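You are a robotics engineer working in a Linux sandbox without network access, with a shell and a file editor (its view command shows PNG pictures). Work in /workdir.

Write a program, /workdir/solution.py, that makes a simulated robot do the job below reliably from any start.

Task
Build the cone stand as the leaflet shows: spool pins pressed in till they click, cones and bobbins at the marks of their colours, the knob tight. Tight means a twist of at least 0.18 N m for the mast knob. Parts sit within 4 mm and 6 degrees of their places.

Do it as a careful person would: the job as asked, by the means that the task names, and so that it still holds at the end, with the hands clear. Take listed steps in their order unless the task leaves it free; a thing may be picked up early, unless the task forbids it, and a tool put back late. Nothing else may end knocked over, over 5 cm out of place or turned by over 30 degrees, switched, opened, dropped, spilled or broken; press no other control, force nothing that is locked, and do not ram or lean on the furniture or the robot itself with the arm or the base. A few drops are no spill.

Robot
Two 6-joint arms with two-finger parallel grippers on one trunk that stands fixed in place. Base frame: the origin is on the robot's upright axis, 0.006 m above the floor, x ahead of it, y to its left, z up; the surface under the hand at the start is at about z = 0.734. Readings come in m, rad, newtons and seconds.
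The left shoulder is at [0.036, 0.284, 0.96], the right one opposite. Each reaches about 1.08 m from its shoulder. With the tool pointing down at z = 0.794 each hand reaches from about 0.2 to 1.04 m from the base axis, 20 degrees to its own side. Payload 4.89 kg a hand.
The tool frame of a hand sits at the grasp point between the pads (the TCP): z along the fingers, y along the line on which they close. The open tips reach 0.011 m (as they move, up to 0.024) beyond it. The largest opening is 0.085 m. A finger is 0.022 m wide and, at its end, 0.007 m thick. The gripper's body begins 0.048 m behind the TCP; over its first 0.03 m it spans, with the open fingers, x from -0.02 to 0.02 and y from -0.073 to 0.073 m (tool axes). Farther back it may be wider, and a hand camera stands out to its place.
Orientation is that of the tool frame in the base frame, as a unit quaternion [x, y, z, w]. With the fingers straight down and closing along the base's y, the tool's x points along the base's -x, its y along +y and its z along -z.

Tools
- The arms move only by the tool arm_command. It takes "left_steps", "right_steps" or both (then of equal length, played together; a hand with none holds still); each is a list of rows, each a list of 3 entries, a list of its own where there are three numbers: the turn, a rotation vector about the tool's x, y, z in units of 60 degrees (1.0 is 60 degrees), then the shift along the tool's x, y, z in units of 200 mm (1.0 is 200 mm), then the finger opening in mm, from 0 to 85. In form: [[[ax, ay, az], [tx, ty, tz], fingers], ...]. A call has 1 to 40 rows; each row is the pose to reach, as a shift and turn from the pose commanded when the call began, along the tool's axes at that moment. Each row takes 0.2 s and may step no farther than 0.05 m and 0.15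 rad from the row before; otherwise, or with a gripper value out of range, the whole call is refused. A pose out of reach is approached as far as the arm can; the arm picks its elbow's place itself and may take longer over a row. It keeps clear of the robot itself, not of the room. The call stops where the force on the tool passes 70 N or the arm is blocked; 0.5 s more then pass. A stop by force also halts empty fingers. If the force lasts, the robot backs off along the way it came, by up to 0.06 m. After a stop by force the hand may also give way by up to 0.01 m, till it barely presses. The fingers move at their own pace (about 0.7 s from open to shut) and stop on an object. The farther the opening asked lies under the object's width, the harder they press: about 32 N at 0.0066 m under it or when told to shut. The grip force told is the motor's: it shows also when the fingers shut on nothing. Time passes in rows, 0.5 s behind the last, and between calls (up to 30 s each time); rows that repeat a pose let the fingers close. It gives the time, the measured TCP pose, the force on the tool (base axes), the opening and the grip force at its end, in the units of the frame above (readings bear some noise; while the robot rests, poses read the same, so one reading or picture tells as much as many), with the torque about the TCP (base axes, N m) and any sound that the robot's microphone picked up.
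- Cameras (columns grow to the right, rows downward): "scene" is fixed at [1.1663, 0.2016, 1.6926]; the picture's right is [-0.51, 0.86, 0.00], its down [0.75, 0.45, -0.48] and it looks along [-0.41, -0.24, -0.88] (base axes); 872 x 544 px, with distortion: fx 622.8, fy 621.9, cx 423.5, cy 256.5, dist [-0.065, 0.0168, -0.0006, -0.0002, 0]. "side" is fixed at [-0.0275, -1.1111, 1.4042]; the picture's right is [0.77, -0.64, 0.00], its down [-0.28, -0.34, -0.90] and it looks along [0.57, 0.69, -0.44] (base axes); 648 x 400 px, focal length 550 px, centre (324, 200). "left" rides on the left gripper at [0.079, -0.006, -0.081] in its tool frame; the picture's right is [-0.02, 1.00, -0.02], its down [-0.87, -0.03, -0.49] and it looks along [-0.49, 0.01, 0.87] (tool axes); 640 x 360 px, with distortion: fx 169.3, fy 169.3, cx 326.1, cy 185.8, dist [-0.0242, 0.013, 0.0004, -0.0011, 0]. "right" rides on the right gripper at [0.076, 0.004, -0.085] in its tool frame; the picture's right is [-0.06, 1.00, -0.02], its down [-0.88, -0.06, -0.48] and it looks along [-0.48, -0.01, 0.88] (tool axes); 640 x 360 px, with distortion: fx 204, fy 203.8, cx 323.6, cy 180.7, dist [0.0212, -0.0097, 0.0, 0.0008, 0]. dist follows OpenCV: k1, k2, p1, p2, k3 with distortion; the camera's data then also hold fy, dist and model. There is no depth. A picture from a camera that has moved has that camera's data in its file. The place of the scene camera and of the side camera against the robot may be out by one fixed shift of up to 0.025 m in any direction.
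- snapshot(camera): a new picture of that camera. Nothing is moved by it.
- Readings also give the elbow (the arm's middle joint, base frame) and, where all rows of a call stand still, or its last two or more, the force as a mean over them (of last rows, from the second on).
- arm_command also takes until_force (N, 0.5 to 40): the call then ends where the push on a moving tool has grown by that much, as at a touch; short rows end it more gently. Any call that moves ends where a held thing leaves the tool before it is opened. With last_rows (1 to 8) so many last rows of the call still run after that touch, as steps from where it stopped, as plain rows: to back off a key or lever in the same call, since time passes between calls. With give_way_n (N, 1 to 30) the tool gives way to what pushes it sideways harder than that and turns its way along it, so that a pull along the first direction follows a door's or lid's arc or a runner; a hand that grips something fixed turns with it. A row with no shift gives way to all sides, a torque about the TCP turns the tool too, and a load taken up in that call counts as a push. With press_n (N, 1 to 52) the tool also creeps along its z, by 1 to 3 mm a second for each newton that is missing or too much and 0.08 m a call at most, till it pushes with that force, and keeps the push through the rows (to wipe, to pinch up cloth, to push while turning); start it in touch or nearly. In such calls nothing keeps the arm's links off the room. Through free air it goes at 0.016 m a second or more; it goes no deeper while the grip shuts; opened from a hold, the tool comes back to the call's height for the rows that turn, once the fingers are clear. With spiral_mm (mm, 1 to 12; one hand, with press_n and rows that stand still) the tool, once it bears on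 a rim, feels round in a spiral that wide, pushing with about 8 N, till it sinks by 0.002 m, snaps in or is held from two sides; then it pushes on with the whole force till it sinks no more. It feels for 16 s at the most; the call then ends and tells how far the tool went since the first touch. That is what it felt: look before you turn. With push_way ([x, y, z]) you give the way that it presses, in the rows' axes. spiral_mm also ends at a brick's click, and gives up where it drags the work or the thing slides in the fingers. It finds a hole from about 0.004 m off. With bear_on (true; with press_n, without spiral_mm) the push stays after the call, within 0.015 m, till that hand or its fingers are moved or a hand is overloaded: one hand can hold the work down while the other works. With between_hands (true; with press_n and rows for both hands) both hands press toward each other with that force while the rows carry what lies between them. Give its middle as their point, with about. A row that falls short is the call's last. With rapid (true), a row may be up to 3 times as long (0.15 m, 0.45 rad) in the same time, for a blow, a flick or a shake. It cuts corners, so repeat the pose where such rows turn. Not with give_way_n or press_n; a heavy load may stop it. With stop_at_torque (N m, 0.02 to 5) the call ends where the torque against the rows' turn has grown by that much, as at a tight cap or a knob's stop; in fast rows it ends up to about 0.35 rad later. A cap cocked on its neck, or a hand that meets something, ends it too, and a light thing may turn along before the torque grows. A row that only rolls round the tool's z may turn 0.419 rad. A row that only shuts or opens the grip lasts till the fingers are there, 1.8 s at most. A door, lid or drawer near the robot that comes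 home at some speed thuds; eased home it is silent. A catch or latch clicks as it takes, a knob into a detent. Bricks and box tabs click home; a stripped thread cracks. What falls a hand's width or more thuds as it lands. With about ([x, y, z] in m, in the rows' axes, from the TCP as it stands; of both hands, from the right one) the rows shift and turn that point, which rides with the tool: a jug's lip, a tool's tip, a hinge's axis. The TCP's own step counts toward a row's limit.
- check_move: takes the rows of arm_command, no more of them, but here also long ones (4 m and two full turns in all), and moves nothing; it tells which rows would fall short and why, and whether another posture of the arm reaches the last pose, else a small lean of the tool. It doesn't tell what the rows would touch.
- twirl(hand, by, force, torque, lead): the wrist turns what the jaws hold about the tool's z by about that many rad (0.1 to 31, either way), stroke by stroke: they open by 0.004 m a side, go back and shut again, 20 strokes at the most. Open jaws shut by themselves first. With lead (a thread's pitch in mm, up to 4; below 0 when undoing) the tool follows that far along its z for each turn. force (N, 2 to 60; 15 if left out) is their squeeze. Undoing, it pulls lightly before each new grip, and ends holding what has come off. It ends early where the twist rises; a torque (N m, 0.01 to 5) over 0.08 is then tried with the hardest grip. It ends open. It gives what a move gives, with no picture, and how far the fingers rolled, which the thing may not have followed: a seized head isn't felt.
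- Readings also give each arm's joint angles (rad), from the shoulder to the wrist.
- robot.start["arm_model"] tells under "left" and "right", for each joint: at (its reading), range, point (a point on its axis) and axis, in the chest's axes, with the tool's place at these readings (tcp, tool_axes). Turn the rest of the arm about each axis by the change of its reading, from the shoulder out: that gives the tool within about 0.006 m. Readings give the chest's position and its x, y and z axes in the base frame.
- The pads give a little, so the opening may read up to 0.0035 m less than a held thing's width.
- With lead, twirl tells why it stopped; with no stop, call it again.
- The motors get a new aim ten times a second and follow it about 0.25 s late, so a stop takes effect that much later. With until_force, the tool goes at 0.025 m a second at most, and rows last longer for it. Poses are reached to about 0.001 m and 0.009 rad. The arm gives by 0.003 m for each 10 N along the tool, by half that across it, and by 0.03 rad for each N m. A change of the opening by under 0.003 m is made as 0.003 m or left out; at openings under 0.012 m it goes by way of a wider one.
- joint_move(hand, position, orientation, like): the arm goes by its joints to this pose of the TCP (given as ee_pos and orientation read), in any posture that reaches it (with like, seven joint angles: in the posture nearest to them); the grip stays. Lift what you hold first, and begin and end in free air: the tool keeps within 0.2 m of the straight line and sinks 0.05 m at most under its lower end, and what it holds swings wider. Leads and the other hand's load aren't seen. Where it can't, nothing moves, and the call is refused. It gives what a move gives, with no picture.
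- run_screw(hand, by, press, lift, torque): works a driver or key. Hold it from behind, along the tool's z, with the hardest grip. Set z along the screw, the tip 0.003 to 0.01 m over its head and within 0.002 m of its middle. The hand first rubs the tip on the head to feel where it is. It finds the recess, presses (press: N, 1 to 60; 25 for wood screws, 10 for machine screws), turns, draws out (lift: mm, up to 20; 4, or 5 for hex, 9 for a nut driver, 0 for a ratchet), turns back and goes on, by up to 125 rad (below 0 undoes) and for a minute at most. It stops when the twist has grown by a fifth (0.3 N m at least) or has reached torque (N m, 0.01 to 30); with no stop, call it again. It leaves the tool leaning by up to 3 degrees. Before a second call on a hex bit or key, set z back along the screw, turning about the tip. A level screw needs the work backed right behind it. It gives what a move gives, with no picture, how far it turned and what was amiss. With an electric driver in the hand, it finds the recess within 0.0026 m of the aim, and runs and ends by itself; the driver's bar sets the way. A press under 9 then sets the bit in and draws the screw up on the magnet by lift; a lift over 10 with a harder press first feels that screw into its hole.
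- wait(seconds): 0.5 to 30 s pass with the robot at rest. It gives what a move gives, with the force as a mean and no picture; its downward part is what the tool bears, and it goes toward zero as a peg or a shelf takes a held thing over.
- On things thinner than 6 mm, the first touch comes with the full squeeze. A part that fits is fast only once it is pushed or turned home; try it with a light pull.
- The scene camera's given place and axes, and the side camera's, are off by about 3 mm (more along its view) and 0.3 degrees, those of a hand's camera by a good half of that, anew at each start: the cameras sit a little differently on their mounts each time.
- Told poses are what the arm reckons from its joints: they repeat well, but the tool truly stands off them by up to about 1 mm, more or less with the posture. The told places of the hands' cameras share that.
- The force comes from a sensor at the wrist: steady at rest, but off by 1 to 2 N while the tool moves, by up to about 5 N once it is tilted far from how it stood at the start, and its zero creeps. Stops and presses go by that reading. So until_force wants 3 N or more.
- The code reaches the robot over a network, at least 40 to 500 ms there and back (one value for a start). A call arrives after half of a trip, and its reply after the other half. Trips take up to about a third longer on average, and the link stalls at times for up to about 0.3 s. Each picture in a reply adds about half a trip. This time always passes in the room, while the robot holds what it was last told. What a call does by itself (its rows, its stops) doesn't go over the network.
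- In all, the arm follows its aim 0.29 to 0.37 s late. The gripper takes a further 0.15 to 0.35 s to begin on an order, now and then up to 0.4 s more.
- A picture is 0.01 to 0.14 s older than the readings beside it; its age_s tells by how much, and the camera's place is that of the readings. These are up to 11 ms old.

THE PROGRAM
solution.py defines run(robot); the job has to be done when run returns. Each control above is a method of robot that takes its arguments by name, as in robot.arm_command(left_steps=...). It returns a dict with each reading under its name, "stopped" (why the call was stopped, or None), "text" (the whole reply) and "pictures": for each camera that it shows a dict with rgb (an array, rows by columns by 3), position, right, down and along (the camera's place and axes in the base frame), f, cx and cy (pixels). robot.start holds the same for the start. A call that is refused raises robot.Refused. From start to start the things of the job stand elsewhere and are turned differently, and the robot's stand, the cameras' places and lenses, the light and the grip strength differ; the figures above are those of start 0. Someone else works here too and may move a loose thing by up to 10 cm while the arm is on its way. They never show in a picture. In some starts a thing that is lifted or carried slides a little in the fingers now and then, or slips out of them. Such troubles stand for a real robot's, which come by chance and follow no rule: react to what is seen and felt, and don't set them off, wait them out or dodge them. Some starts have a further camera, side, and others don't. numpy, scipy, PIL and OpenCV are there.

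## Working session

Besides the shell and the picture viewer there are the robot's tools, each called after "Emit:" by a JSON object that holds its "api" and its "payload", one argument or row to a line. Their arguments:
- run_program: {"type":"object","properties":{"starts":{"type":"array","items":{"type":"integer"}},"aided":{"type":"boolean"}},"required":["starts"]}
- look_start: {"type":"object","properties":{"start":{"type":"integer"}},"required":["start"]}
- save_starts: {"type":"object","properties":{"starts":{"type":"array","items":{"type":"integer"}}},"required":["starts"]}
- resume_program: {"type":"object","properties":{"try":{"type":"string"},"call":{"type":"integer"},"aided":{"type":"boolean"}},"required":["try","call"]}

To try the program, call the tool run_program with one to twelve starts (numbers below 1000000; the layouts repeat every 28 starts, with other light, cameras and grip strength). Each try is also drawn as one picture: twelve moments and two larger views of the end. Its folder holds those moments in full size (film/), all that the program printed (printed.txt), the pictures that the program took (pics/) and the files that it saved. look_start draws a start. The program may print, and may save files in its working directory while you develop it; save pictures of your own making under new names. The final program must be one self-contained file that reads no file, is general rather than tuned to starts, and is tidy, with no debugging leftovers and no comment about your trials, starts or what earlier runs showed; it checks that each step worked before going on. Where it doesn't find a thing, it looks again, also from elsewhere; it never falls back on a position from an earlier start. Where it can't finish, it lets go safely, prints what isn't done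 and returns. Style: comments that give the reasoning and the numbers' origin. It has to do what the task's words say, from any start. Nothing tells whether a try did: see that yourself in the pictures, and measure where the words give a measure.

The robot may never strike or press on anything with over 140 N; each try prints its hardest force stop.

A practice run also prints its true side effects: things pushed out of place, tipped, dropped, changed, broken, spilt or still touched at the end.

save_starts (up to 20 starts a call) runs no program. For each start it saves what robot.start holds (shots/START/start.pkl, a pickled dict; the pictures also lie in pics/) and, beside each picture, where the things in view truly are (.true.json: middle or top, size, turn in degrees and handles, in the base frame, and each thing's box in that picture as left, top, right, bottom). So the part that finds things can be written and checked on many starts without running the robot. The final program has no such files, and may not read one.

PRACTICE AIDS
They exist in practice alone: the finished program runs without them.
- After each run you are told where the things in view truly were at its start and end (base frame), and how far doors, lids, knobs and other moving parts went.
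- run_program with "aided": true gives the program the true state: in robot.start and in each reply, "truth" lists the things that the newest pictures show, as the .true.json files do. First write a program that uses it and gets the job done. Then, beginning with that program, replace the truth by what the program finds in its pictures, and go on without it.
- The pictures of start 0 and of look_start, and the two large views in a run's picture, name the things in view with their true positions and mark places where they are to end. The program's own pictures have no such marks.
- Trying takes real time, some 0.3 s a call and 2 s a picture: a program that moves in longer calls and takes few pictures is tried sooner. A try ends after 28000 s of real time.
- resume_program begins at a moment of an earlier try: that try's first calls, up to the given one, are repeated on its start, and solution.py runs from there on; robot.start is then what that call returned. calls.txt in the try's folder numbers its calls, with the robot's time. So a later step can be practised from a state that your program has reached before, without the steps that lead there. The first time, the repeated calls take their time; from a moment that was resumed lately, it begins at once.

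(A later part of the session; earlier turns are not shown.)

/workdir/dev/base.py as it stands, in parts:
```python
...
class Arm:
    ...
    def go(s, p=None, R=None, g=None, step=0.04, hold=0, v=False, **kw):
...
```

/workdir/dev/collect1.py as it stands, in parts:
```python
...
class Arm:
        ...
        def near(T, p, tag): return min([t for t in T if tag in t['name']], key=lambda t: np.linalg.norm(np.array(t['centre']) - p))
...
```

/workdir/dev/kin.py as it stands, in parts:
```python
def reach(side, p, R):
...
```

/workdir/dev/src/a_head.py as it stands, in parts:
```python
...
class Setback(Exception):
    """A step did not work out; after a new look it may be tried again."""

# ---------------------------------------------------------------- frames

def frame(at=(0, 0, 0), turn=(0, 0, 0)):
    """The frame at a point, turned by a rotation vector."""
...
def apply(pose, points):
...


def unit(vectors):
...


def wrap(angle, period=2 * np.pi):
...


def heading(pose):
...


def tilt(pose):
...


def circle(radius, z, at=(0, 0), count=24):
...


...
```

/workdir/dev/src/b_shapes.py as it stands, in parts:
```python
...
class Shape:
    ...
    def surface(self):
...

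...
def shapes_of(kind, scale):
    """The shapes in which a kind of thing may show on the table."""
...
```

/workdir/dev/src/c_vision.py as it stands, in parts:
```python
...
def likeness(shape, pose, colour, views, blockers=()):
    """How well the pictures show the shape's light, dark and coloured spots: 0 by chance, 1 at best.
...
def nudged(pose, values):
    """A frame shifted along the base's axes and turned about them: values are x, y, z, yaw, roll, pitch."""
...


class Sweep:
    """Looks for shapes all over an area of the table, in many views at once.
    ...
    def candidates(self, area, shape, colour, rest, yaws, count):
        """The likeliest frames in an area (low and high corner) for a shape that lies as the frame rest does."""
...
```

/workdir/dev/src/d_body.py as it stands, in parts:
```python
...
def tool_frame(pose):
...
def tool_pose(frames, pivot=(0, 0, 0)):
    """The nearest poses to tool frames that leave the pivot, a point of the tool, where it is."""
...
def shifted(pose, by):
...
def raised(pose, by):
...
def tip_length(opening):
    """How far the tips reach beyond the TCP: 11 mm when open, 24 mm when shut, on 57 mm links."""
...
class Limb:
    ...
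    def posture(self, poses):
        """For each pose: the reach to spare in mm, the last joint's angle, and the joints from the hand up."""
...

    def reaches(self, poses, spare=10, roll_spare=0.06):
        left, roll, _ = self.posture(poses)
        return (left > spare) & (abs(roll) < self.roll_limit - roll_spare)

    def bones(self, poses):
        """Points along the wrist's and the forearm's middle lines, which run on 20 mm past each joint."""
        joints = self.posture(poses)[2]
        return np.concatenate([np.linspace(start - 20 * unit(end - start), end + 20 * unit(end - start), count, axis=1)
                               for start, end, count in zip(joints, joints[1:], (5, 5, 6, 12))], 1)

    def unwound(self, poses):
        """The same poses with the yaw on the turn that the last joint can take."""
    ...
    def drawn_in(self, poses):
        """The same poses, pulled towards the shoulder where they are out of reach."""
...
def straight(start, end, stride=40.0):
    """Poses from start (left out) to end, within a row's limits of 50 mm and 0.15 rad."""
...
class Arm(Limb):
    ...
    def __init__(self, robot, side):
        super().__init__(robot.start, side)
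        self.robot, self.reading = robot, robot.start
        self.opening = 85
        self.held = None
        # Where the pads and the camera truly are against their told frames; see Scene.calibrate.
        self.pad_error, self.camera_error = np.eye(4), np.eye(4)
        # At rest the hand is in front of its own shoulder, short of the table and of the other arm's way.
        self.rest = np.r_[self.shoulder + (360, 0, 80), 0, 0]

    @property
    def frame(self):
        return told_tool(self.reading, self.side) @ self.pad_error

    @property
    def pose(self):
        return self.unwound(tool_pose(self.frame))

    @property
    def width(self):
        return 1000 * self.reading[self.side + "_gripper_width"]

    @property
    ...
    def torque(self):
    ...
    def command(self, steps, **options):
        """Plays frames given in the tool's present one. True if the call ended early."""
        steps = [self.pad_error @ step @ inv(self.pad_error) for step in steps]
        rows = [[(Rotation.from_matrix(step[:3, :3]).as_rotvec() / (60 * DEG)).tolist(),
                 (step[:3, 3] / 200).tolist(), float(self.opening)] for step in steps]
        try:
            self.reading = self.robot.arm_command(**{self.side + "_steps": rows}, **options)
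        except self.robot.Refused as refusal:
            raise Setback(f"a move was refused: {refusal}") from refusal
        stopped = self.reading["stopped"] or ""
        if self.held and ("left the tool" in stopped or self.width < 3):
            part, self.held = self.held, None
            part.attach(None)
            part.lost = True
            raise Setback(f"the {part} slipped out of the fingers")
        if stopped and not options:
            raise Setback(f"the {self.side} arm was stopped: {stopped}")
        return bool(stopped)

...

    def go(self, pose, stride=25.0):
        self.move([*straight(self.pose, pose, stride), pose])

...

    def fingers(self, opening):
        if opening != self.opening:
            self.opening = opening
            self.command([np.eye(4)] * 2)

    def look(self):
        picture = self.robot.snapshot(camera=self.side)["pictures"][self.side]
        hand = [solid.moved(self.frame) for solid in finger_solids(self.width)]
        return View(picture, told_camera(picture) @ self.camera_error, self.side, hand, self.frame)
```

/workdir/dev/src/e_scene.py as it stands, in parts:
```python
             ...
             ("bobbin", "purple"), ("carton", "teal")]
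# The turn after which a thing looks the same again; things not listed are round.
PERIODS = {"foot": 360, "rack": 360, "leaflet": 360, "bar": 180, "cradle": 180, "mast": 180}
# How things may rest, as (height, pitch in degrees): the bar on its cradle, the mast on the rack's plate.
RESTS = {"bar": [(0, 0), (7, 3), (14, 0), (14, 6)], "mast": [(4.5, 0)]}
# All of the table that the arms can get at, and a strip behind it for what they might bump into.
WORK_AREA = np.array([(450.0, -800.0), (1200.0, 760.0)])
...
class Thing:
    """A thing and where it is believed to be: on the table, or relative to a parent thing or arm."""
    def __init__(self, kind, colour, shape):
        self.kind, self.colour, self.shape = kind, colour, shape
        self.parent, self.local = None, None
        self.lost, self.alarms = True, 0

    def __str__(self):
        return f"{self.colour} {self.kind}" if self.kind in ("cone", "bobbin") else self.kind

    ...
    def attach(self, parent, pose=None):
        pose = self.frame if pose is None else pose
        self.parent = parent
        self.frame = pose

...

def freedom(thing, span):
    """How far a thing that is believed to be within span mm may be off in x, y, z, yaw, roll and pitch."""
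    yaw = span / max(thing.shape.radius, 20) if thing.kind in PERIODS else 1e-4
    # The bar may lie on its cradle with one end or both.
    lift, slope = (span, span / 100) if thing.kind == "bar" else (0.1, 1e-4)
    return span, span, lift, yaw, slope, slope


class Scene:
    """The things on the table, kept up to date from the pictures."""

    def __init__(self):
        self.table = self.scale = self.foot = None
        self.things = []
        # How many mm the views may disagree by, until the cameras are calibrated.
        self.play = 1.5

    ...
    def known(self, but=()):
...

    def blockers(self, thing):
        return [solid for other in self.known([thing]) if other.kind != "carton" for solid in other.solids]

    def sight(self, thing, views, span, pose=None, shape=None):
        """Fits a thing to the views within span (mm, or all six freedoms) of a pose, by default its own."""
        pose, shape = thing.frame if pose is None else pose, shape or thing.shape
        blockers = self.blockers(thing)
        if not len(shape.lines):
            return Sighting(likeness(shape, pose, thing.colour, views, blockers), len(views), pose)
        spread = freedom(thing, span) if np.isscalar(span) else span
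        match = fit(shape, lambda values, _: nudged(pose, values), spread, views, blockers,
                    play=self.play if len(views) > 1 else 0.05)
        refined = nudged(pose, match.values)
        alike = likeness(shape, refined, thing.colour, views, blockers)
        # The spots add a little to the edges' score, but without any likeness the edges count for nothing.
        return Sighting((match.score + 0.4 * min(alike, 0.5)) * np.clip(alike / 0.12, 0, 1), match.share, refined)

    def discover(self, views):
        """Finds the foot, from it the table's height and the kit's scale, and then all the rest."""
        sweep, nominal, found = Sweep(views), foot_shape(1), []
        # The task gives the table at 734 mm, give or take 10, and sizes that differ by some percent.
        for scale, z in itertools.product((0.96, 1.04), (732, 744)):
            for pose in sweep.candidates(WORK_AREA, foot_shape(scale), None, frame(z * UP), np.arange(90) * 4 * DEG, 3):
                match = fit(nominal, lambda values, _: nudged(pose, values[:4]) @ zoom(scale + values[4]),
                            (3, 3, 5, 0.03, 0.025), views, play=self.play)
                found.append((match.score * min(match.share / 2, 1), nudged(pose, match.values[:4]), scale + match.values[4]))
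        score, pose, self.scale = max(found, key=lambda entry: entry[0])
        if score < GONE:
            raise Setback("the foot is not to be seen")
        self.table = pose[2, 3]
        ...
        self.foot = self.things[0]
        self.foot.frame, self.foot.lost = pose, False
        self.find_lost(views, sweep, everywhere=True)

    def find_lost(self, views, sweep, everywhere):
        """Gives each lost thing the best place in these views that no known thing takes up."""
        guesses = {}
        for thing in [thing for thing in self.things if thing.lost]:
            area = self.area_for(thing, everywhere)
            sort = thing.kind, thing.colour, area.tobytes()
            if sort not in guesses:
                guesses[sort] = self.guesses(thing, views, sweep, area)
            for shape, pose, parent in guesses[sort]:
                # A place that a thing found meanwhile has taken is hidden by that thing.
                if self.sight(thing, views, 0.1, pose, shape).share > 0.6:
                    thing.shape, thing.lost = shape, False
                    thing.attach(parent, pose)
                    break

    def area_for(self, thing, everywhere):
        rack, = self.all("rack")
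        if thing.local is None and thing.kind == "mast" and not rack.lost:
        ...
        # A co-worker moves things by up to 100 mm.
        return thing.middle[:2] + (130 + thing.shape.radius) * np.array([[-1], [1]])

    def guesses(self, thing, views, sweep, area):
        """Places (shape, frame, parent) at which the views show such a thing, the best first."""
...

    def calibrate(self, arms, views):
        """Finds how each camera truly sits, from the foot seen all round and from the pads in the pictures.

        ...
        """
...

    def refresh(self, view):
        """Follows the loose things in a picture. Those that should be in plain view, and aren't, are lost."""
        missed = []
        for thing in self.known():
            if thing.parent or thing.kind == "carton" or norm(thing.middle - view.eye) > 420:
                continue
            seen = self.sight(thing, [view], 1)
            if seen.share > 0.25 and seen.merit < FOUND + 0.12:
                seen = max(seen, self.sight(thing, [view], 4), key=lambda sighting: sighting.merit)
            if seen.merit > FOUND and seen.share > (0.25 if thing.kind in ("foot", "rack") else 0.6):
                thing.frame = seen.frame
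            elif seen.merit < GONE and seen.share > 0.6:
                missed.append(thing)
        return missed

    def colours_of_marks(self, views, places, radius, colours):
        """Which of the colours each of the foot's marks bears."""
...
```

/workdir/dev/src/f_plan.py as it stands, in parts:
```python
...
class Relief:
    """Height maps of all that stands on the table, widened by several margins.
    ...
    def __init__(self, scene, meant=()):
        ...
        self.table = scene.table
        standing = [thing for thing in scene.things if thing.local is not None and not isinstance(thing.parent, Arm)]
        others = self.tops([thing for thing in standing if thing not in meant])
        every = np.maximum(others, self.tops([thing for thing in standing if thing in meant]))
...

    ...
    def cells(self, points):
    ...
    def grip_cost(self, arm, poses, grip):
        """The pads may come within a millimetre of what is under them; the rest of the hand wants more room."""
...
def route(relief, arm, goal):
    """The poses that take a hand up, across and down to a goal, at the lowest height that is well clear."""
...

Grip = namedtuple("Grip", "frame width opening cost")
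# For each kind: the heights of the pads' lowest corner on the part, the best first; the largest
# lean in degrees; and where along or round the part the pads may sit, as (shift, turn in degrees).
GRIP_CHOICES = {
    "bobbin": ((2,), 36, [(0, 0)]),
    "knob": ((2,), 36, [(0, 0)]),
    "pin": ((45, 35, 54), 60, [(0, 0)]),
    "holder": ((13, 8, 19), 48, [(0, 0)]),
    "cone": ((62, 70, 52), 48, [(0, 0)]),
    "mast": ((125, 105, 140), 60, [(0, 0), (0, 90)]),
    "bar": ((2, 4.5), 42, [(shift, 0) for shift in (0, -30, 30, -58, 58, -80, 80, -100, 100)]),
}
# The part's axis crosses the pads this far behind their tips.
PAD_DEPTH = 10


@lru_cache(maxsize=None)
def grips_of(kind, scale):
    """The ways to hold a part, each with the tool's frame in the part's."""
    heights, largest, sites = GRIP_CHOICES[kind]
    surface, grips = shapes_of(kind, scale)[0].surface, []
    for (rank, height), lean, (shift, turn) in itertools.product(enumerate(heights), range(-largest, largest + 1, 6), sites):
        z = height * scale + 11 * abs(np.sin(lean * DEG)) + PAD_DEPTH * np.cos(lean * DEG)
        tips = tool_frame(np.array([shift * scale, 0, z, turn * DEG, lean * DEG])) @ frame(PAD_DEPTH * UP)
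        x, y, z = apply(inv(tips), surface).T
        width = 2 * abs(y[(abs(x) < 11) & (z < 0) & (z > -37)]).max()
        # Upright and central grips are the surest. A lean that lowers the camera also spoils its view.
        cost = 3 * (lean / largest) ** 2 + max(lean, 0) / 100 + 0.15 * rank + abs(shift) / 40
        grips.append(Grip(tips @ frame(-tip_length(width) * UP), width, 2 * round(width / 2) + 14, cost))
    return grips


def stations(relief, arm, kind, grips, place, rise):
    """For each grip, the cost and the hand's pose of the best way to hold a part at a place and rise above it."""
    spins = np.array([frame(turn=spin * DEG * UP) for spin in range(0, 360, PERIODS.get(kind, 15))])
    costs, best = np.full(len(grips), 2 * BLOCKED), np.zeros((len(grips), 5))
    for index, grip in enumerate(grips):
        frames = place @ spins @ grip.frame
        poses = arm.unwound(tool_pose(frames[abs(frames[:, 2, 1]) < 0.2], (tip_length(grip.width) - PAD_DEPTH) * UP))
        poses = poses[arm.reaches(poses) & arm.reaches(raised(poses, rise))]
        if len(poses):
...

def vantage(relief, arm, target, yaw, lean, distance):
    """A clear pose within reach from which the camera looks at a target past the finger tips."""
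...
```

```bash
cd /workdir && cp -r dev/src dev/src_v1 && python - <<'EOF'
import re
def sub(p,a,b):
    s=open(p).read();assert s.count(a)==1,(p,a,s.count(a));open(p,'w').write(s.replace(a,b))
def between(p,a,b,new):
    s=open(p).read();i=s.index(a);j=s.index(b,i) if b else len(s);open(p,'w').write(s[:i]+new+s[j:])
open('dev/ed.py','w').write('''def sub(p,a,b):
    p='/workdir/dev/'+p;s=open(p).read();assert s.count(a)==1,(p,a,s.count(a));open(p,'w').write(s.replace(a,b))
def between(p,a,b,new):
    p='/workdir/dev/'+p;s=open(p).read();i=s.index(a);j=s.index(b,i) if b else len(s);open(p,'w').write(s[:i]+new+s[j:])
A,B,C,D,E,F,G=['src/'+n+'.py' for n in 'a_head b_shapes c_vision d_body e_scene f_plan g_job'.split()]
''')
exec(open('dev/ed.py').read())

# ---- body
between(D,'    def reaches(','    def bones(','''    def reaches(self, poses, spare=10):
        """Also rules out fingers that point along the elbow's axis, where the wrist locks, or back at the forearm."""
        left, roll, (fingers, hand, wrist, cuff, _) = self.posture(poses)
        sideways = (unit(fingers - hand) * unit(wrist - cuff)).sum(1)
        return (left > spare) & (abs(roll) < self.roll_limit - 0.06) & (abs(sideways) < 0.88) & (unit(wrist - hand)[:, 2] < 0.8)

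''')
between(D,'    def go(self','    def fingers(','''    def go(self, pose):
        self.move([*straight(self.pose, pose, 25), pose])

    def lift(self, by):
        self.go(self.drawn_in(raised(self.pose, by)[None])[0])

    def feel(self, stops, goal, force, pace):
        """Pauses at each of the stops, then nears a goal by pace mm a row. True if it met that much force.

        Plain calls land some 0.4 mm off at random; calls that watch the force don't, so they also serve for fine aim.
        """
        poses = [self.pose]
        for stop in stops:
            poses += [*straight(poses[-1], stop, 20), stop]
        return self.command([inv(self.frame) @ tool_frame(pose) for pose in [*poses[1:], *straight(poses[-1], goal, pace)]],
                            until_force=force)

''')
sub(D,'''        self.held = None
        # Where''','''        self.held = self.grip = None
        self.clicked = False
        # Where''')
sub(D,'''        stopped = self.reading["stopped"] or ""
''','''        stopped = self.reading["stopped"] or ""
        self.clicked |= "snap" in str(self.reading.get("heard"))
''')
sub(D,'''    @property
    def force(self):
        return np.array(self.reading[self.side + "_force"])

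''','')

# ---- scene
between(E,'# How things may rest','# All of the table','''# How things may stand, as (lift in mm, pitch and spin in degrees): the bar on its cradle, the mast on the rack's plate.
STANDING = {"bar": [(0, 0, 0), (0, 3, 0), (14, 0, 0), (0, 6, 0)], "mast": [(4.5, 0, 0), (0, 0, 0)]}
# How parts come to lie after a fall, as (pitch, spin): cone and holder rest on their two widest rims.
FALLEN = {"bobbin": [(90, 0)], "knob": [(90, 0)], "pin": [(90, 0)], "mast": [(90, 90), (90, 0)],
          "holder": [(112, 0), (180, 0)], "cone": [(95.5, 0), (180, 0)]}
''')
between(E,'def freedom(','class Scene:','''def upright(pose):
    return tilt(pose) < 30 * DEG


def resting(shape, z, pitch, spin):
    """The frame of a shape that rests at a height with its middle over the origin."""
    pose = frame(turn=(0, pitch * DEG, 0)) @ frame(-shape.height / 2 * UP, spin * DEG * UP)
    return frame((z - apply(pose, shape.corners)[:, 2].min()) * UP) @ pose


def extent(shape, pose):
    """How far a shape reaches out from its middle, seen from above."""
    return norm((apply(pose, shape.corners) - apply(pose, shape.height / 2 * UP))[:, :2], axis=1).max()


def freedom(thing, pose, span, propped=False):
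    """How far a thing that is believed to be within span mm may be off in x, y, z, yaw, roll and pitch."""
    turn = span / max(extent(thing.shape, pose), 20)
    # The bar may lie on its cradle with one end or both, and a fallen part on anything.
    lift, slope = (span, turn) if propped or thing.kind == "bar" else (0.1, 1e-4)
    return span, span, lift, turn if thing.kind in PERIODS or not upright(pose) else 1e-4, slope, slope


class Seat:
    """Where a part belongs: a frame on a base thing, or without a base a spot on the table."""

    def __init__(self, kind, base, local, scale=1.0, colour=None):
        self.kind, self.colour, self.base, self.local = kind, colour, base, local
        self.depth, self.threaded = scale * np.array(ENTRIES[kind][:2]) if base else (0, 12)
        self.part = None

    def frame(self, rise=0.0):
        """The part's frame when it is that far short of home."""
        return frame(rise * UP) @ (self.base.frame @ self.local if self.base else self.local)

    def takes(self, thing):
        return thing.kind == self.kind and self.colour in (None, thing.colour)

    def holds(self, pose):
        """Whether a part at this frame is in the seat, well inside the task's 4 mm and 6 degrees."""
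        off = inv(self.frame()) @ pose
        askew = abs(wrap(heading(off), np.pi)) if self.kind in PERIODS else 0
        return norm(off[:2, 3]) < 3 and abs(off[2, 3]) < self.threaded and max(tilt(off), askew) < 5 * DEG


''')
sub(E,'# The turn after which','''# The parts in the leaflet's order. For each: how far above its seat it first meets what it goes onto or
# into; how near it has to get to count as threaded in (the knob then stands on its thread's start); and
# how far aside it may be and still slip in, by its play and chamfers.
ENTRIES = {"bobbin": (21, 11, 1.0), "pin": (16, 13, 2.0), "holder": (59, 25, 2.0), "cone": (55, 12, 3.0),
           "mast": (30, 14, 1.0), "bar": (25, 5, 0.9), "knob": (13, 9.5, 1.0)}
# The turn after which''')
sub(E,'''        self.things = []
''','''        self.things, self.seats, self.first_views = [], [], []
''')
sub(E,'freedom(thing, span) if np','freedom(thing, pose, span) if np')
sub(E,'''        self.find_lost(views, sweep, everywhere=True)
''','''        self.find_lost(views, sweep, everywhere=True)
        self.first_views = views
''')
between(E,'            for shape, pose, parent in guesses[sort]:','    def area_for','''            for shape, pose, parent in guesses[sort]:
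                # A place that a thing found meanwhile has taken is hidden by that thing.
                if self.sight(thing, views, 0.1, pose, shape).share > 0.6:
                    unmoved = thing.local is not None and norm((pose - thing.frame)[:3, 3]) < 3
                    thing.shape, thing.lost, thing.alarms = shape, False, (thing.alarms + 1) * unmoved
                    thing.attach(parent, pose)
                    break

''')
between(E,'        guesses = {}','            for shape, pose, parent in','''        guesses = {}
        for fallen, thing in itertools.product((False, True), self.things):
            if not thing.lost:
                continue
            area = self.area_for(thing, everywhere)
            sort = thing.kind, thing.colour, area.tobytes(), fallen
            if sort not in guesses:
                rated = (self.fallen_guesses if fallen else self.standing_guesses)(thing, views, sweep, area)
                guesses[sort] = [entry[1:] for entry in sorted(rated, key=lambda entry: -entry[0])]
''')
between(E,'        return thing.middle[:2] + (130','    def calibrate','''        return thing.middle[:2] + (130 + max(thing.shape.radius, thing.shape.height)) * np.array([[-1], [1]])

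    def sightings(self, thing, views, sweep, area, shape, rest, period, count):
        """The good sightings of a shape that rests in a given way. A step of yaw moves its far end by 7 mm."""
        yaws = np.arange(-period / 2 * DEG, period / 2 * DEG, min(7 / extent(shape, rest), 0.3))
        blockers = self.blockers(thing)
        for pose in sweep.candidates(area, shape, thing.colour, rest, yaws, count):
            if likeness(shape, pose, thing.colour, views, blockers) > 0.06:
                seen = self.sight(thing, views, 3, pose, shape)
                if not upright(rest) and seen.merit > GONE:
                    propped = self.sight(thing, views, freedom(thing, pose, 4, propped=True), seen.frame)
                    seen = propped if propped.merit > seen.merit + 0.08 else seen
                if seen.merit > FOUND and seen.share > 1:
                    yield seen._replace(merit=seen.merit + 0.03 * min(seen.share, 4))

    def standing_guesses(self, thing, views, sweep, area):
        """Where the views show such a thing upright, as (merit, shape, frame, parent)."""
        rack, = self.all("rack")
        if thing.kind == "pin" and not rack.lost:
            # Bright steel hardly shows from afar, so at first the rack's holes are taken to be filled.
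            for slot in RACK_PINS:
                pose = rack.frame @ frame(self.scale * np.array(slot))
                if thing.local is None or self.sight(thing, views, 0.7, pose).merit > GONE:
                    yield 2, thing.shape, pose, rack
        if thing.local is not None:
            # It may have stayed where it was, or have fallen into its seat.
            for pose in [thing.frame] + [seat.frame(3) for seat in self.seats if seat.takes(thing) and not seat.part]:
                seen = self.sight(thing, views, freedom(thing, pose, 3, propped=thing.kind in ENTRIES), pose)
                if seen.merit > FOUND and seen.share > 0.6:
                    yield seen.merit, thing.shape, seen.frame, None
        if thing.kind != "pin" or thing.local is not None:
            for shape, (lift, *angles) in itertools.product(shapes_of(thing.kind, self.scale), STANDING.get(thing.kind, [(0, 0, 0)])):
                # The leaflet faces the robot.
                period = 90 if thing.kind == "leaflet" else 360 if angles[0] else PERIODS.get(thing.kind, 1)
                for seen in self.sightings(thing, views, sweep, area, shape, resting(shape, self.table + lift, *angles), period, 12):
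                    yield seen.merit, shape, seen.frame, None

    def fallen_guesses(self, thing, views, sweep, area):
        """The same for a part that lies on another face, on the table or on the foot's plate."""
        rests = FALLEN.get(thing.kind, [])
        plate = PLATE_TOP * self.scale
        for lift, angles in [*itertools.product((0, plate / 2, plate), rests)] + [(plate, (0, 0))] * bool(rests):
            rest = resting(thing.shape, self.table + lift, *angles)
            for seen in self.sightings(thing, views, sweep, area, thing.shape, rest, 360 if angles[0] % 180 else 1, 6):
                # Edges that the first pictures showed there already are part of something else.
                before = self.sight(thing, self.first_views, 1, seen.frame).merit if thing.local is not None else 0
                if seen.merit > before + 0.2:
                    yield seen.merit, thing.shape, seen.frame, None

''')
between(E,'    def refresh(','    def colours_of_marks','''    def refresh(self, view):
        """Marks as lost what should be in plain view in a picture and isn't, or fits far better a little aside.

        After two false alarms a thing is taken to be merely hard to see.
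        """
        for thing in self.known():
            if thing.parent or thing.kind == "carton" or thing.alarms >= 2 or norm(thing.middle - view.eye) > 420:
                continue
            seen = self.sight(thing, [view], 0.7)
            if seen.share > (0.25 if thing is self.foot else 0.6) and seen.merit < FOUND + 0.1:
                thing.lost = seen.merit < GONE or self.sight(thing, [view], 4).merit > seen.merit + 0.2

''')

# ---- plan
sub(F,'''        standing = [thing for thing in scene.things if thing.local is not None and not isinstance(thing.parent, Arm)]
''','''        standing = [thing for thing in scene.things if thing.local is not None and not thing.airborne]
''')
sub(E,'''        self.lost, self.alarms = True, 0
''','''        self.lost, self.alarms = True, 0
        # Held or just dropped: its frame then marks no obstacle.
        self.airborne = False
''')
sub(E,'''        pose = self.frame if pose is None else pose
        self.parent = parent
''','''        """Puts the thing at a pose; without one it is let go where it is, and falls."""
        self.airborne = pose is None or isinstance(parent, Arm)
        pose = self.frame if pose is None else pose
        self.parent = parent
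''')
between(F,'Grip = namedtuple','def vantage(','''Grip = namedtuple("Grip", "frame width opening cost")
# For each kind: the heights of the pads' lowest corner on the part, the best first; the largest
# lean in degrees; and where along or round the part the pads may sit, as (x, y, turn in degrees).
GRIP_CHOICES = {
    "bobbin": ((2,), 36, [(0, 0, 0)]),
    "knob": ((2,), 36, [(0, 0, 0)]),
    "pin": ((45, 35, 54), 60, [(0, 0, 0)]),
    "holder": ((9, 13, 19), 48, [(0, 0, 0)]),
    "cone": ((62, 70, 52), 48, [(0, 0, 0)]),
    "mast": ((125, 105, 140), 60, [(0, 0, 0), (0, 0, 90)]),
    "bar": ((2, 4.5), 42, [(x, 0, 0) for x in (0, -60, 60, -100, 100)]),
    "foot": ((20,), 36, [(*SOCKET, 0)]),
}
# The part's axis crosses the pads this far behind their tips.
PAD_DEPTH = 10
# A hand waits this far above a part or a seat's mouth while it looks.
HOVER = 24


def pad_drop(lean):
    """How far the pads' lowest corner is below the point at which they hold a part; they are 22 mm wide."""
    return 11 * abs(np.sin(lean)) + PAD_DEPTH * np.cos(lean)


def pad_middle(width):
    return (tip_length(width) - PAD_DEPTH) * UP


@lru_cache(maxsize=None)
def grips_of(kind, scale, fallen=False):
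    """The ways to hold a part, each with the tool's frame in the part's."""
    heights, largest, sites = GRIP_CHOICES[kind]
    shape, holds, grips = shapes_of(kind, scale)[0], [], []
    for (rank, height), lean, (x, y, turn) in itertools.product(enumerate(heights), range(-largest, largest + 1, 6), sites):
        # Upright and central grips are the surest. A lean that lowers the camera also spoils its view.
        holds.append((tool_frame(np.array([x * scale, y * scale, height * scale + pad_drop(lean * DEG), turn * DEG, lean * DEG])),
                      3 * (lean / largest) ** 2 + max(lean, 0) / 100 + 0.15 * rank + abs(x) / 10))
    # A lying part is taken with a lean one way and stood up with a lean the other way.
    for height, lean, (pitch, spin), turn in itertools.product(heights, range(-72, 49, 8), FALLEN[kind] if fallen else (), (0, 180)):
        if pitch < 180:
            rest = resting(shape, 0, pitch, spin)
            x, y, z = apply(rest, min(height * scale + PAD_DEPTH, shape.height - 6) * UP)
            hold = tool_frame(np.array([x, y, max(z, 1.1 + pad_drop(lean * DEG)), turn * DEG, lean * DEG]))
            holds.append((inv(rest) @ hold, (lean / 60) ** 2 + (tool_pose(inv(rest) @ hold)[4] / (60 * DEG)) ** 2))
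    for hold, cost in holds:
        x, y, z = apply(inv(hold), shape.surface).T
        width = 2 * abs(y[(abs(x) < 11) & (z < PAD_DEPTH) & (z > PAD_DEPTH - 37)]).max(initial=3.9 * scale)
        grips.append(Grip(hold @ frame(-pad_middle(width)), width, 2 * round(width / 2) + 14, cost))
    return grips


def symmetries(shape, kind):
    """The turns of a part that change nothing; bobbins, knob and pins are also the same at both ends."""
    spins = [frame(turn=spin * DEG * UP) for spin in range(0, 360, PERIODS.get(kind, 15))]
    flip = frame(shape.height * UP, (0, np.pi, 0))
    return np.array(spins + [flip @ spin for spin in spins if kind in ("bobbin", "knob", "pin")])


def headroom(shape, place, pose, grip):
    """The rise that takes the finger tips from a grip to HOVER above the part's top."""
    lowest = apply(tool_frame(pose), pad_middle(grip.width))[2] - pad_drop(pose[4])
    return apply(place, shape.corners)[:, 2].max() - lowest + HOVER


def stations(relief, arm, part, grips, place, depth=0.0):
    """For each grip, the cost and the hand's pose of the best way to hold a part at a place and rise above it."""
    places = place @ symmetries(part.shape, part.kind)
    costs, best = np.full(len(grips), 2 * BLOCKED), np.zeros((len(grips), 5))
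    for index, grip in enumerate(grips):
        frames = places @ grip.frame
        poses = arm.unwound(tool_pose(frames[(abs(frames[:, 2, 1]) < 0.2) & (frames[:, 2, 2] < -0.2)], pad_middle(grip.width)))
        if len(poses):
            rise = max(headroom(part.shape, place, poses[0], grip), depth + HOVER)
            poses = poses[arm.reaches(poses) & arm.reaches(raised(poses, rise))]
        if len(poses):
            spare, roll, _ = arm.posture(raised(poses, rise))
            cost = relief.grip_cost(arm, poses, grip) + np.maximum(30 - spare, 0) / 40 + 0.05 * abs(roll)
            costs[index], best[index] = cost.min(), poses[cost.argmin()]
    return costs, best


def knob_stroke(relief, arms, grips, place):
    """The arm, grip and poses of the best stroke that turns the knob clockwise, seen from above.

    Where the knob is too far for an upright hand, the hand leans and swings round the knob's axis.
    """
    step, options = 7 * DEG, []
    spins = np.array([frame(turn=spin * UP) for spin in np.arange(0, 2 * np.pi, step)])
    for arm, grip in itertools.product(arms, grips):
        poses = arm.unwound(tool_pose(place @ spins @ grip.frame))
        poses = poses[np.argsort(-poses[:, 3])]
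        good = arm.reaches(raised(poses, 10)) & (relief.grip_cost(arm, poses, grip) < 1)
        for span, in ndimage.find_objects(ndimage.label(good)[0]):
            # Each stroke that a revolution takes counts as much as a lean of 20 degrees.
            options.append((2 * np.pi / (np.ptp(poses[span, 3]) + 1e-3) + grip.cost, arm, grip, poses[span]))
    if not options or min(option[0] for option in options) > 15:
        raise Setback("no hand can turn the knob")
    return min(options, key=lambda option: option[0])[1:]


''')
EOF
cat > dev/src/g_job.py <<'EOF'
# ---------------------------------------------------------------- choosing what to do

Move = namedtuple("Move", "cost arm part grip pose seat")


class Planner:
    """Decides which hand takes which part, by which grip, and where to."""

    # What setting a part down on the way costs, in the units of the grips' costs.
    STOPOVER = 2

    def __init__(self, scene, arms):
        self.scene, self.arms = scene, arms
        # The ground that the kit is laid out on is surely on the table.
        places = np.array([part.middle[:2] for part in scene.loose()])
        self.ground = np.array([places.min(0), places.max(0)])

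    def pickups(self, part, grips):
        relief = Relief(self.scene, [part])
        return [stations(relief, arm, part, grips, part.frame) for arm in self.arms]

    def deliveries(self, part, grips, seat):
        """As pickups, for a part that is already in its seat, so that the fingers have room to let go."""
        scene, ghost = copy.copy(self.scene), Thing(part.kind, None, part.shape)
        ghost.frame = seat.frame()
        scene.things = [ghost if thing is part else thing for thing in scene.things]
        relief = Relief(scene, [ghost, seat.base])
        return [stations(relief, arm, part, grips, seat.frame(), seat.depth) for arm in self.arms]

    def best_move(self, part, grips, pickups, deliveries, seat):
        moves = []
        for arm, (fetch, poses), (bring, _) in zip(self.arms, pickups, deliveries):
            costs = fetch + bring + [grip.cost for grip in grips]
            moves.append(Move(costs.min(), arm, part, grips[costs.argmin()], poses[costs.argmin()], seat))
        return min(moves, key=lambda move: move.cost)

    def gaps(self, ignored):
        """A function that tells for points how far they are from all other things, seen from above."""
        relief = Relief(self.scene, ignored)
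        gaps = Relief.CELL * ndimage.distance_transform_edt(relief.maps[1] <= self.scene.table + 0.5)
        return lambda points: gaps[tuple(np.moveaxis(relief.cells(points), -1, 0))]

    def free_spots(self, part, near, standing=True, lying=False):
        """Clear places on the table for a part, turned in several ways."""
        gaps, spots = self.gaps([part]), []
        grid = np.array([(x, y, 0) for x, y in itertools.product(*map(np.arange, *self.ground, (25, 25)))])
        ways = [((0, 0), yaw) for yaw in range(0, PERIODS.get(part.kind, 1), 30) if standing]
        ways += [(FALLEN[part.kind][0], yaw) for yaw in range(90, 271, 45) if lying]
        for angles, yaw in ways:
            rest = frame(turn=yaw * DEG * UP) @ resting(part.shape, self.scene.table, *angles)
            outlines = grid[:, None] + apply(rest, part.shape.surface[::5])
            room = gaps(outlines).min(1)
            costs = norm(grid[:, :2] - near[:2], axis=1) - 3 * np.minimum(room, 60)
            costs[(room < 8) | (outlines[..., 0].min(1) < self.ground[0, 0] - 40)] = np.inf
            for _ in range(4 if len(ways) == 1 else 1):
                if costs.min() < np.inf:
                    spots.append(Seat(part.kind, None, frame(grid[costs.argmin()]) @ rest))
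                    costs[norm(grid - grid[costs.argmin()], axis=1) < 90] = np.inf
        return spots

    def choose(self, seats):
        """The next move towards filling these seats.

        The seat that is hardest to get at comes first, while its neighbours are empty; but a
        fallen part goes before all others, as it may be in their way.
        """
        parts = [part for part in self.scene.loose() if any(seat.takes(part) for seat in seats)]
        fallen = [part for part in parts if not upright(part.frame)]
        for group in filter(None, (fallen, [part for part in parts if part not in fallen])):
            grips = grips_of(seats[0].kind, self.scene.scale, group is fallen)
            pickups = {part: self.pickups(part, grips) for part in group}
            deliveries = {seat: self.deliveries(next(filter(seat.takes, group)), grips, seat)
                          for seat in seats if any(map(seat.takes, group))}
            effort = [grip.cost for grip in grips]
            for seat in sorted(deliveries, key=lambda seat: -min((costs + effort).min() for costs, _ in deliveries[seat])):
                fitting = {part: pickups[part] for part in group if seat.takes(part)}
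                moves = [self.best_move(part, grips, fitting[part], deliveries[seat], seat) for part in fitting]
                if min(move.cost for move in moves) > 2 * self.STOPOVER:
                    moves += self.detours(fitting, grips, deliveries[seat], group is fallen)
                if min(move.cost for move in moves) < BLOCKED:
                    return min(moves, key=lambda move: move.cost)
        return self.clearing_move([part.middle for part in parts] + [seat.frame()[:3, 3] for seat in seats])

    def detours(self, pickups, grips, deliveries, lying):
        """Moves that set a part down where it can be taken anew, also by the other hand, once or twice."""
        part = next(iter(pickups))
        # Both arms reach the front of the table between them. Pins and mast would not stand safely.
        spots = self.free_spots(part, np.array([self.ground[0, 0] + 80, 0]), part.kind not in ("pin", "mast"), lying)
        stops = [self.deliveries(part, grips, spot) for spot in spots]

        def leg(start, end):
            return self.best_move(part, grips, start, end, None).cost + self.STOPOVER

        direct = [leg(stop, deliveries) for stop in stops]
        onward = [min(own, *[leg(stop, other) + rest for other, rest in zip(stops, direct)]) for stop, own in zip(stops, direct)]
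        return [move._replace(cost=move.cost + rest) for spot, stop, rest in zip(spots, stops, onward)
                for move in [self.best_move(each, grips, pickups[each], stop, spot) for each in pickups]]

    def clearing_move(self, places):
        """Takes the loose part that is nearest to one of these places out of the way."""
        def distance(part):
            return min(norm((part.middle - place)[:2]) or np.inf for place in places)

        for part in sorted(self.scene.loose(), key=distance):
            if distance(part) < 130 and part.kind not in ("pin", "mast"):
                grips = grips_of(part.kind, self.scene.scale, not upright(part.frame))
                pickups = self.pickups(part, grips)
                moves = [self.best_move(part, grips, pickups, self.deliveries(part, grips, spot), spot)
                         for spot in self.free_spots(part, part.middle)
                         if min(norm(spot.local[:2, 3] - place[:2]) for place in places) > 130]
                if moves and min(move.cost for move in moves) < BLOCKED:
                    return min(moves, key=lambda move: move.cost)
        raise Setback("no hand can get at the next part or its place")

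    def foot_move(self):
        """A move that draws the foot nearer if no hand could hold the bar's hub over the mast, else None.

        It stays inside the 50 mm and 30 degrees by which a thing may be out of place.
        """
        foot, scale = self.scene.foot, self.scene.scale
        holds = np.array([frame(turn=spin * UP) @ grip.frame for grip in grips_of("bar", scale) if grip.cost < 2 for spin in (0, np.pi)])
        head = frame(scale * np.r_[SOCKET, PLATE_TOP + MAST_SHOULDER + ENTRIES["bar"][0]] + HOVER * UP)

        def spare(pose):
            return max(arm.posture(tool_pose(pose @ head @ holds))[0].max() for arm in self.arms)

        if spare(foot.frame) > 12:
            return None
        gaps = self.gaps([foot] + [seat.part for seat in self.scene.seats])
        steps = itertools.product(range(-40, 1, 10), range(-30, 31, 10), range(-24, 25, 6))
        goals = [(nudged(foot.frame, (x, y, 0, turn * DEG)), np.hypot(x, y) + 2 * abs(turn)) for x, y, turn in steps if np.hypot(x, y) < 42]
        rated = [(min(spare(goal), 35) - size / 10, goal) for goal, size in goals if gaps(apply(goal, foot.shape.surface)).min() > 0]
        if not rated:
            return None
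        seat, grips = Seat("foot", None, max(rated, key=lambda entry: entry[0])[1]), grips_of("foot", scale)
        pickups = self.pickups(foot, grips)
        move = self.best_move(foot, grips, pickups, pickups, seat)
        return move if move.cost < BLOCKED else None

    def holding_pose(self, arm, seat):
        """The best pose of the hand with its part in a seat, as the part sits in the fingers now, or None."""
        grip = arm.grip._replace(frame=inv(arm.held.local))
        costs, poses = stations(Relief(self.scene, [seat.base]), arm, arm.held, [grip], seat.frame(), seat.depth - 8)
        return poses[0] if costs[0] < BLOCKED else None


# ---------------------------------------------------------------- the job

def search_pattern(step):
    """Offsets along and across the pads that leave no gap of a step, the likeliest first.

    The pads centre a part between them, so it is more often off along them.
    """
    i, j = np.mgrid[-6:7, -4:5].reshape(2, -1)
    offsets = step * np.c_[i + j % 2 / 2, 0.87 * j]
    return offsets[np.argsort(norm(offsets * (1, 1.5), axis=1), kind="stable")[1:45]]


class Builder:
    """Carries out the leaflet's steps and checks each of them."""

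    # The knob's thread is M5, 0.8 mm a turn. Half as much again as the task's 0.18 N m leaves room for the sensor's noise.
    LEAD = 0.8 / (2 * np.pi)
    TIGHT = 0.27

    def __init__(self, robot):
        self.arms = [Arm(robot, "left"), Arm(robot, "right")]
        self.scene = Scene()
        self.planner = None
        self.marks = {}
        self.overviews = 0
        self.tight = False

    # ------------------------------------------------------------ getting about and looking

    def travel(self, arm, goal):
        """Takes a hand to a goal. Only one arm is ever out over the table."""
        for mover, aim in [(other, other.rest) for other in self.arms if other is not arm] + [(arm, goal)]:
            if mover is arm or norm(mover.pose[:3] - aim[:3]) > 20:
                if self.scene.things:
                    mover.move(route(Relief(self.scene), mover, aim))
                else:
                    above = raised(mover.pose, max(aim[2] - mover.pose[2], 0))
                    mover.move([*straight(mover.pose, above), *straight(above, aim), aim])

    def overview(self):
        """Pictures of the whole table from 280 mm up, well above the mast; each time from other angles."""
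        views, yaw = [], (0, 1, -1)[self.overviews % 3]
        self.overviews += 1
        for arm, tracks in zip(self.arms, ((400, 110), (-540, -200))):
            for y, row in zip(tracks, ((570, 720, 860), (860, 720, 570))):
                for x in row:
                    self.travel(arm, arm.drawn_in(np.array([[x + 60 * abs(yaw), y, 1020.0, yaw, 0]]))[0])
                    views.append(arm.look(wide=True))
        return views

    def look_round(self, arm, target, angles, distance):
        """Pictures of a place from several (yaw, lean) in degrees, reckoned from the arm's own direction."""
        relief, views = Relief(self.scene), []
        bearing = np.arctan2(*(target - arm.shoulder)[1::-1])
        for yaw, lean in angles:
            self.travel(arm, vantage(relief, arm, target, bearing + yaw * DEG, lean * DEG, distance))
            views.append(arm.look(wide=True))
        return views

    def survey(self):
        """Finds all things, calibrates the cameras and reads the colours of the foot's marks."""
        scene = self.scene
        views = self.overview()
        scene.discover(views)
        self.find_lost()
        for arm in self.arms:
            views = views + self.look_round(arm, scene.foot.middle, ((130, -25), (70, 0), (0, 15), (-70, -20), (-130, 0)), 230)
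        scene.calibrate(self.arms, views)
        self.marks = {"bobbin": scene.colours_of_marks(views, PEGS, 12.4, ("pink", "purple")),
                      "cone": scene.colours_of_marks(views, DOTS, 3, ("red", "yellow", "green", "blue"))}
        self.planner = Planner(scene, self.arms)
        return True

    def find_lost(self):
        """Looks for lost things round their last places, then all over the table."""
        scene = self.scene

        def missing():
            return [thing for thing in scene.things if thing.lost and thing.kind in (*ENTRIES, "foot")]

        for thing in scene.things:
            if thing.lost and thing.local is not None:
                place = np.r_[thing.middle[:2], scene.table] if thing.airborne else thing.middle
                arm = min(self.arms, key=lambda arm: norm(place - arm.shoulder) + norm(place - arm.pose[:3]))
                views = self.look_round(arm, place, ((0, -16), (70, 8), (-70, 8)), 290)
                scene.find_lost(views, Sweep(views), everywhere=False)
        if missing():
            views = self.overview()
            scene.find_lost(views, Sweep(views), everywhere=True)
        if missing():
            raise Setback(f"the {missing()[0]} is not to be seen")
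        # What is only in the way goes on being avoided where it was last seen.
        for thing in scene.things:
            if thing.lost and thing.local is not None:
                thing.lost, thing.alarms = False, thing.alarms + 1

    def glance(self, arm):
        view = arm.look()
        self.scene.refresh(view)
        return view

    def insist_on_known(self):
        for thing in self.scene.things:
            if thing.lost and thing.local is not None:
                raise Setback(f"the {thing} is not where it was")

    # ------------------------------------------------------------ picking and placing

    def grasp(self, move):
        """Looks at the part from just above it, lowers the fingers round it by feel and shuts them."""
        arm, part, grip, planned = move.arm, move.part, move.grip, move.part.frame
        rise = headroom(part.shape, planned, move.pose, grip)
        arm.opening = min(arm.opening, grip.opening)
        self.travel(arm, raised(move.pose, rise))
        arm.fingers(grip.opening)
        view = self.glance(arm)
        # A pin is best placed by its rack.
        anchor = part.parent or part
        seen = self.scene.sight(anchor, [view], 1.2)
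        anchor.lost |= seen.merit < GONE and seen.share > 0.3 and anchor.alarms < 2
        self.insist_on_known()
        if seen.merit > FOUND and seen.share > 0.3:
            anchor.frame = seen.frame
        pose = arm.unwound(tool_pose(part.frame @ inv(planned) @ tool_frame(move.pose)))
        if arm.feel([raised(pose, rise - HOVER + 8)], pose, 7, 6):
            short = arm.pose[2] - pose[2]
            if short > 2.5:
                part.lost = True
                arm.lift(rise - short)
                raise Setback(f"the fingers met something {short:.0f} mm short of the {part}")
            # A touch of the tips on the table in the last bit is no harm; they are eased off it.
            arm.feel([], raised(arm.pose, 0.8), 7, 1)
        arm.fingers(0)
        # The pads give, so the opening reads up to 3.5 mm under a held thing's width.
        if abs(arm.width - grip.width) > 4:
            width, part.lost = arm.width, True
            arm.fingers(grip.opening)
            arm.lift(rise)
            raise Setback(f"the fingers shut to {width:.0f} mm on the {part}, not to {grip.width:.0f}")
        return pose, rise

    def pick(self, move):
        arm = move.arm
        pose, rise = self.grasp(move)
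        # The pads centre and square the part; along them it stays where it was.
        off = frame(apply(inv(arm.frame), pose[:3]) * (1, 0, 1), (0, arm.pose[4] - pose[4], 0))
        move.part.attach(arm, arm.frame @ off @ inv(move.grip.frame))
        arm.held, arm.grip = move.part, move.grip
        arm.lift(rise)

    def check_grip(self, arm, view):
        """Sees whether the held part has sagged in the fingers.

        One picture can't tell a slide downward from one along the pads, so the likelier one is
        taken. Only the bar is long enough to show a swing, and a bright pin shows too little.
        """
        part = arm.held
        pivot = view.tool @ frame(pad_middle(arm.width))

        def sagged(values, _=None):
            return frame(-values[0] * UP) @ pivot @ frame((0, values[1], 0), (0, values[2], 0)) @ inv(pivot) @ part.frame

        still, loose = (fit(part.shape, sagged, spread, [view], self.scene.blockers(part), play=0.05)
                        for spread in ((0.3, 0.3, 1e-4), (5, 0.3, 0.08 if part.kind == "bar" else 1e-4)))
        if part.kind != "pin" and loose.score > max(still.score + 0.15, GONE) and loose.values[0] > -2:
            part.frame = sagged(loose.values)

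    def place(self, arm, seat):
        part, scene = arm.held, self.scene
        holding = self.planner.holding_pose(arm, seat)
        if holding is None:
            raise Jam(f"the {part} cannot be brought to its place as it is held")
        turned = inv(seat.frame()) @ tool_frame(holding) @ part.local
        turn = min(symmetries(part.shape, part.kind), key=lambda each: norm((each - turned)[:3, :3]))
        entry = apply(inv(turn), (0, 0, 0))
        shift = np.zeros(3)

        def aim(rise):
            goal = seat.frame(rise) @ turn @ inv(part.local)
            return shifted(arm.unwound(tool_pose(goal, apply(part.local, entry))), shift)

        self.travel(arm, aim(seat.depth + HOVER))
        view = self.glance(arm)
        self.check_grip(arm, view)
        self.insist_on_known()
        # The arm stands up to 1 mm off its told pose; a good view of the foot from here shows by how much.
        seen = scene.sight(scene.foot, [view], 0.4)
        if seat.base and seen.merit > FOUND and seen.share > 0.4:
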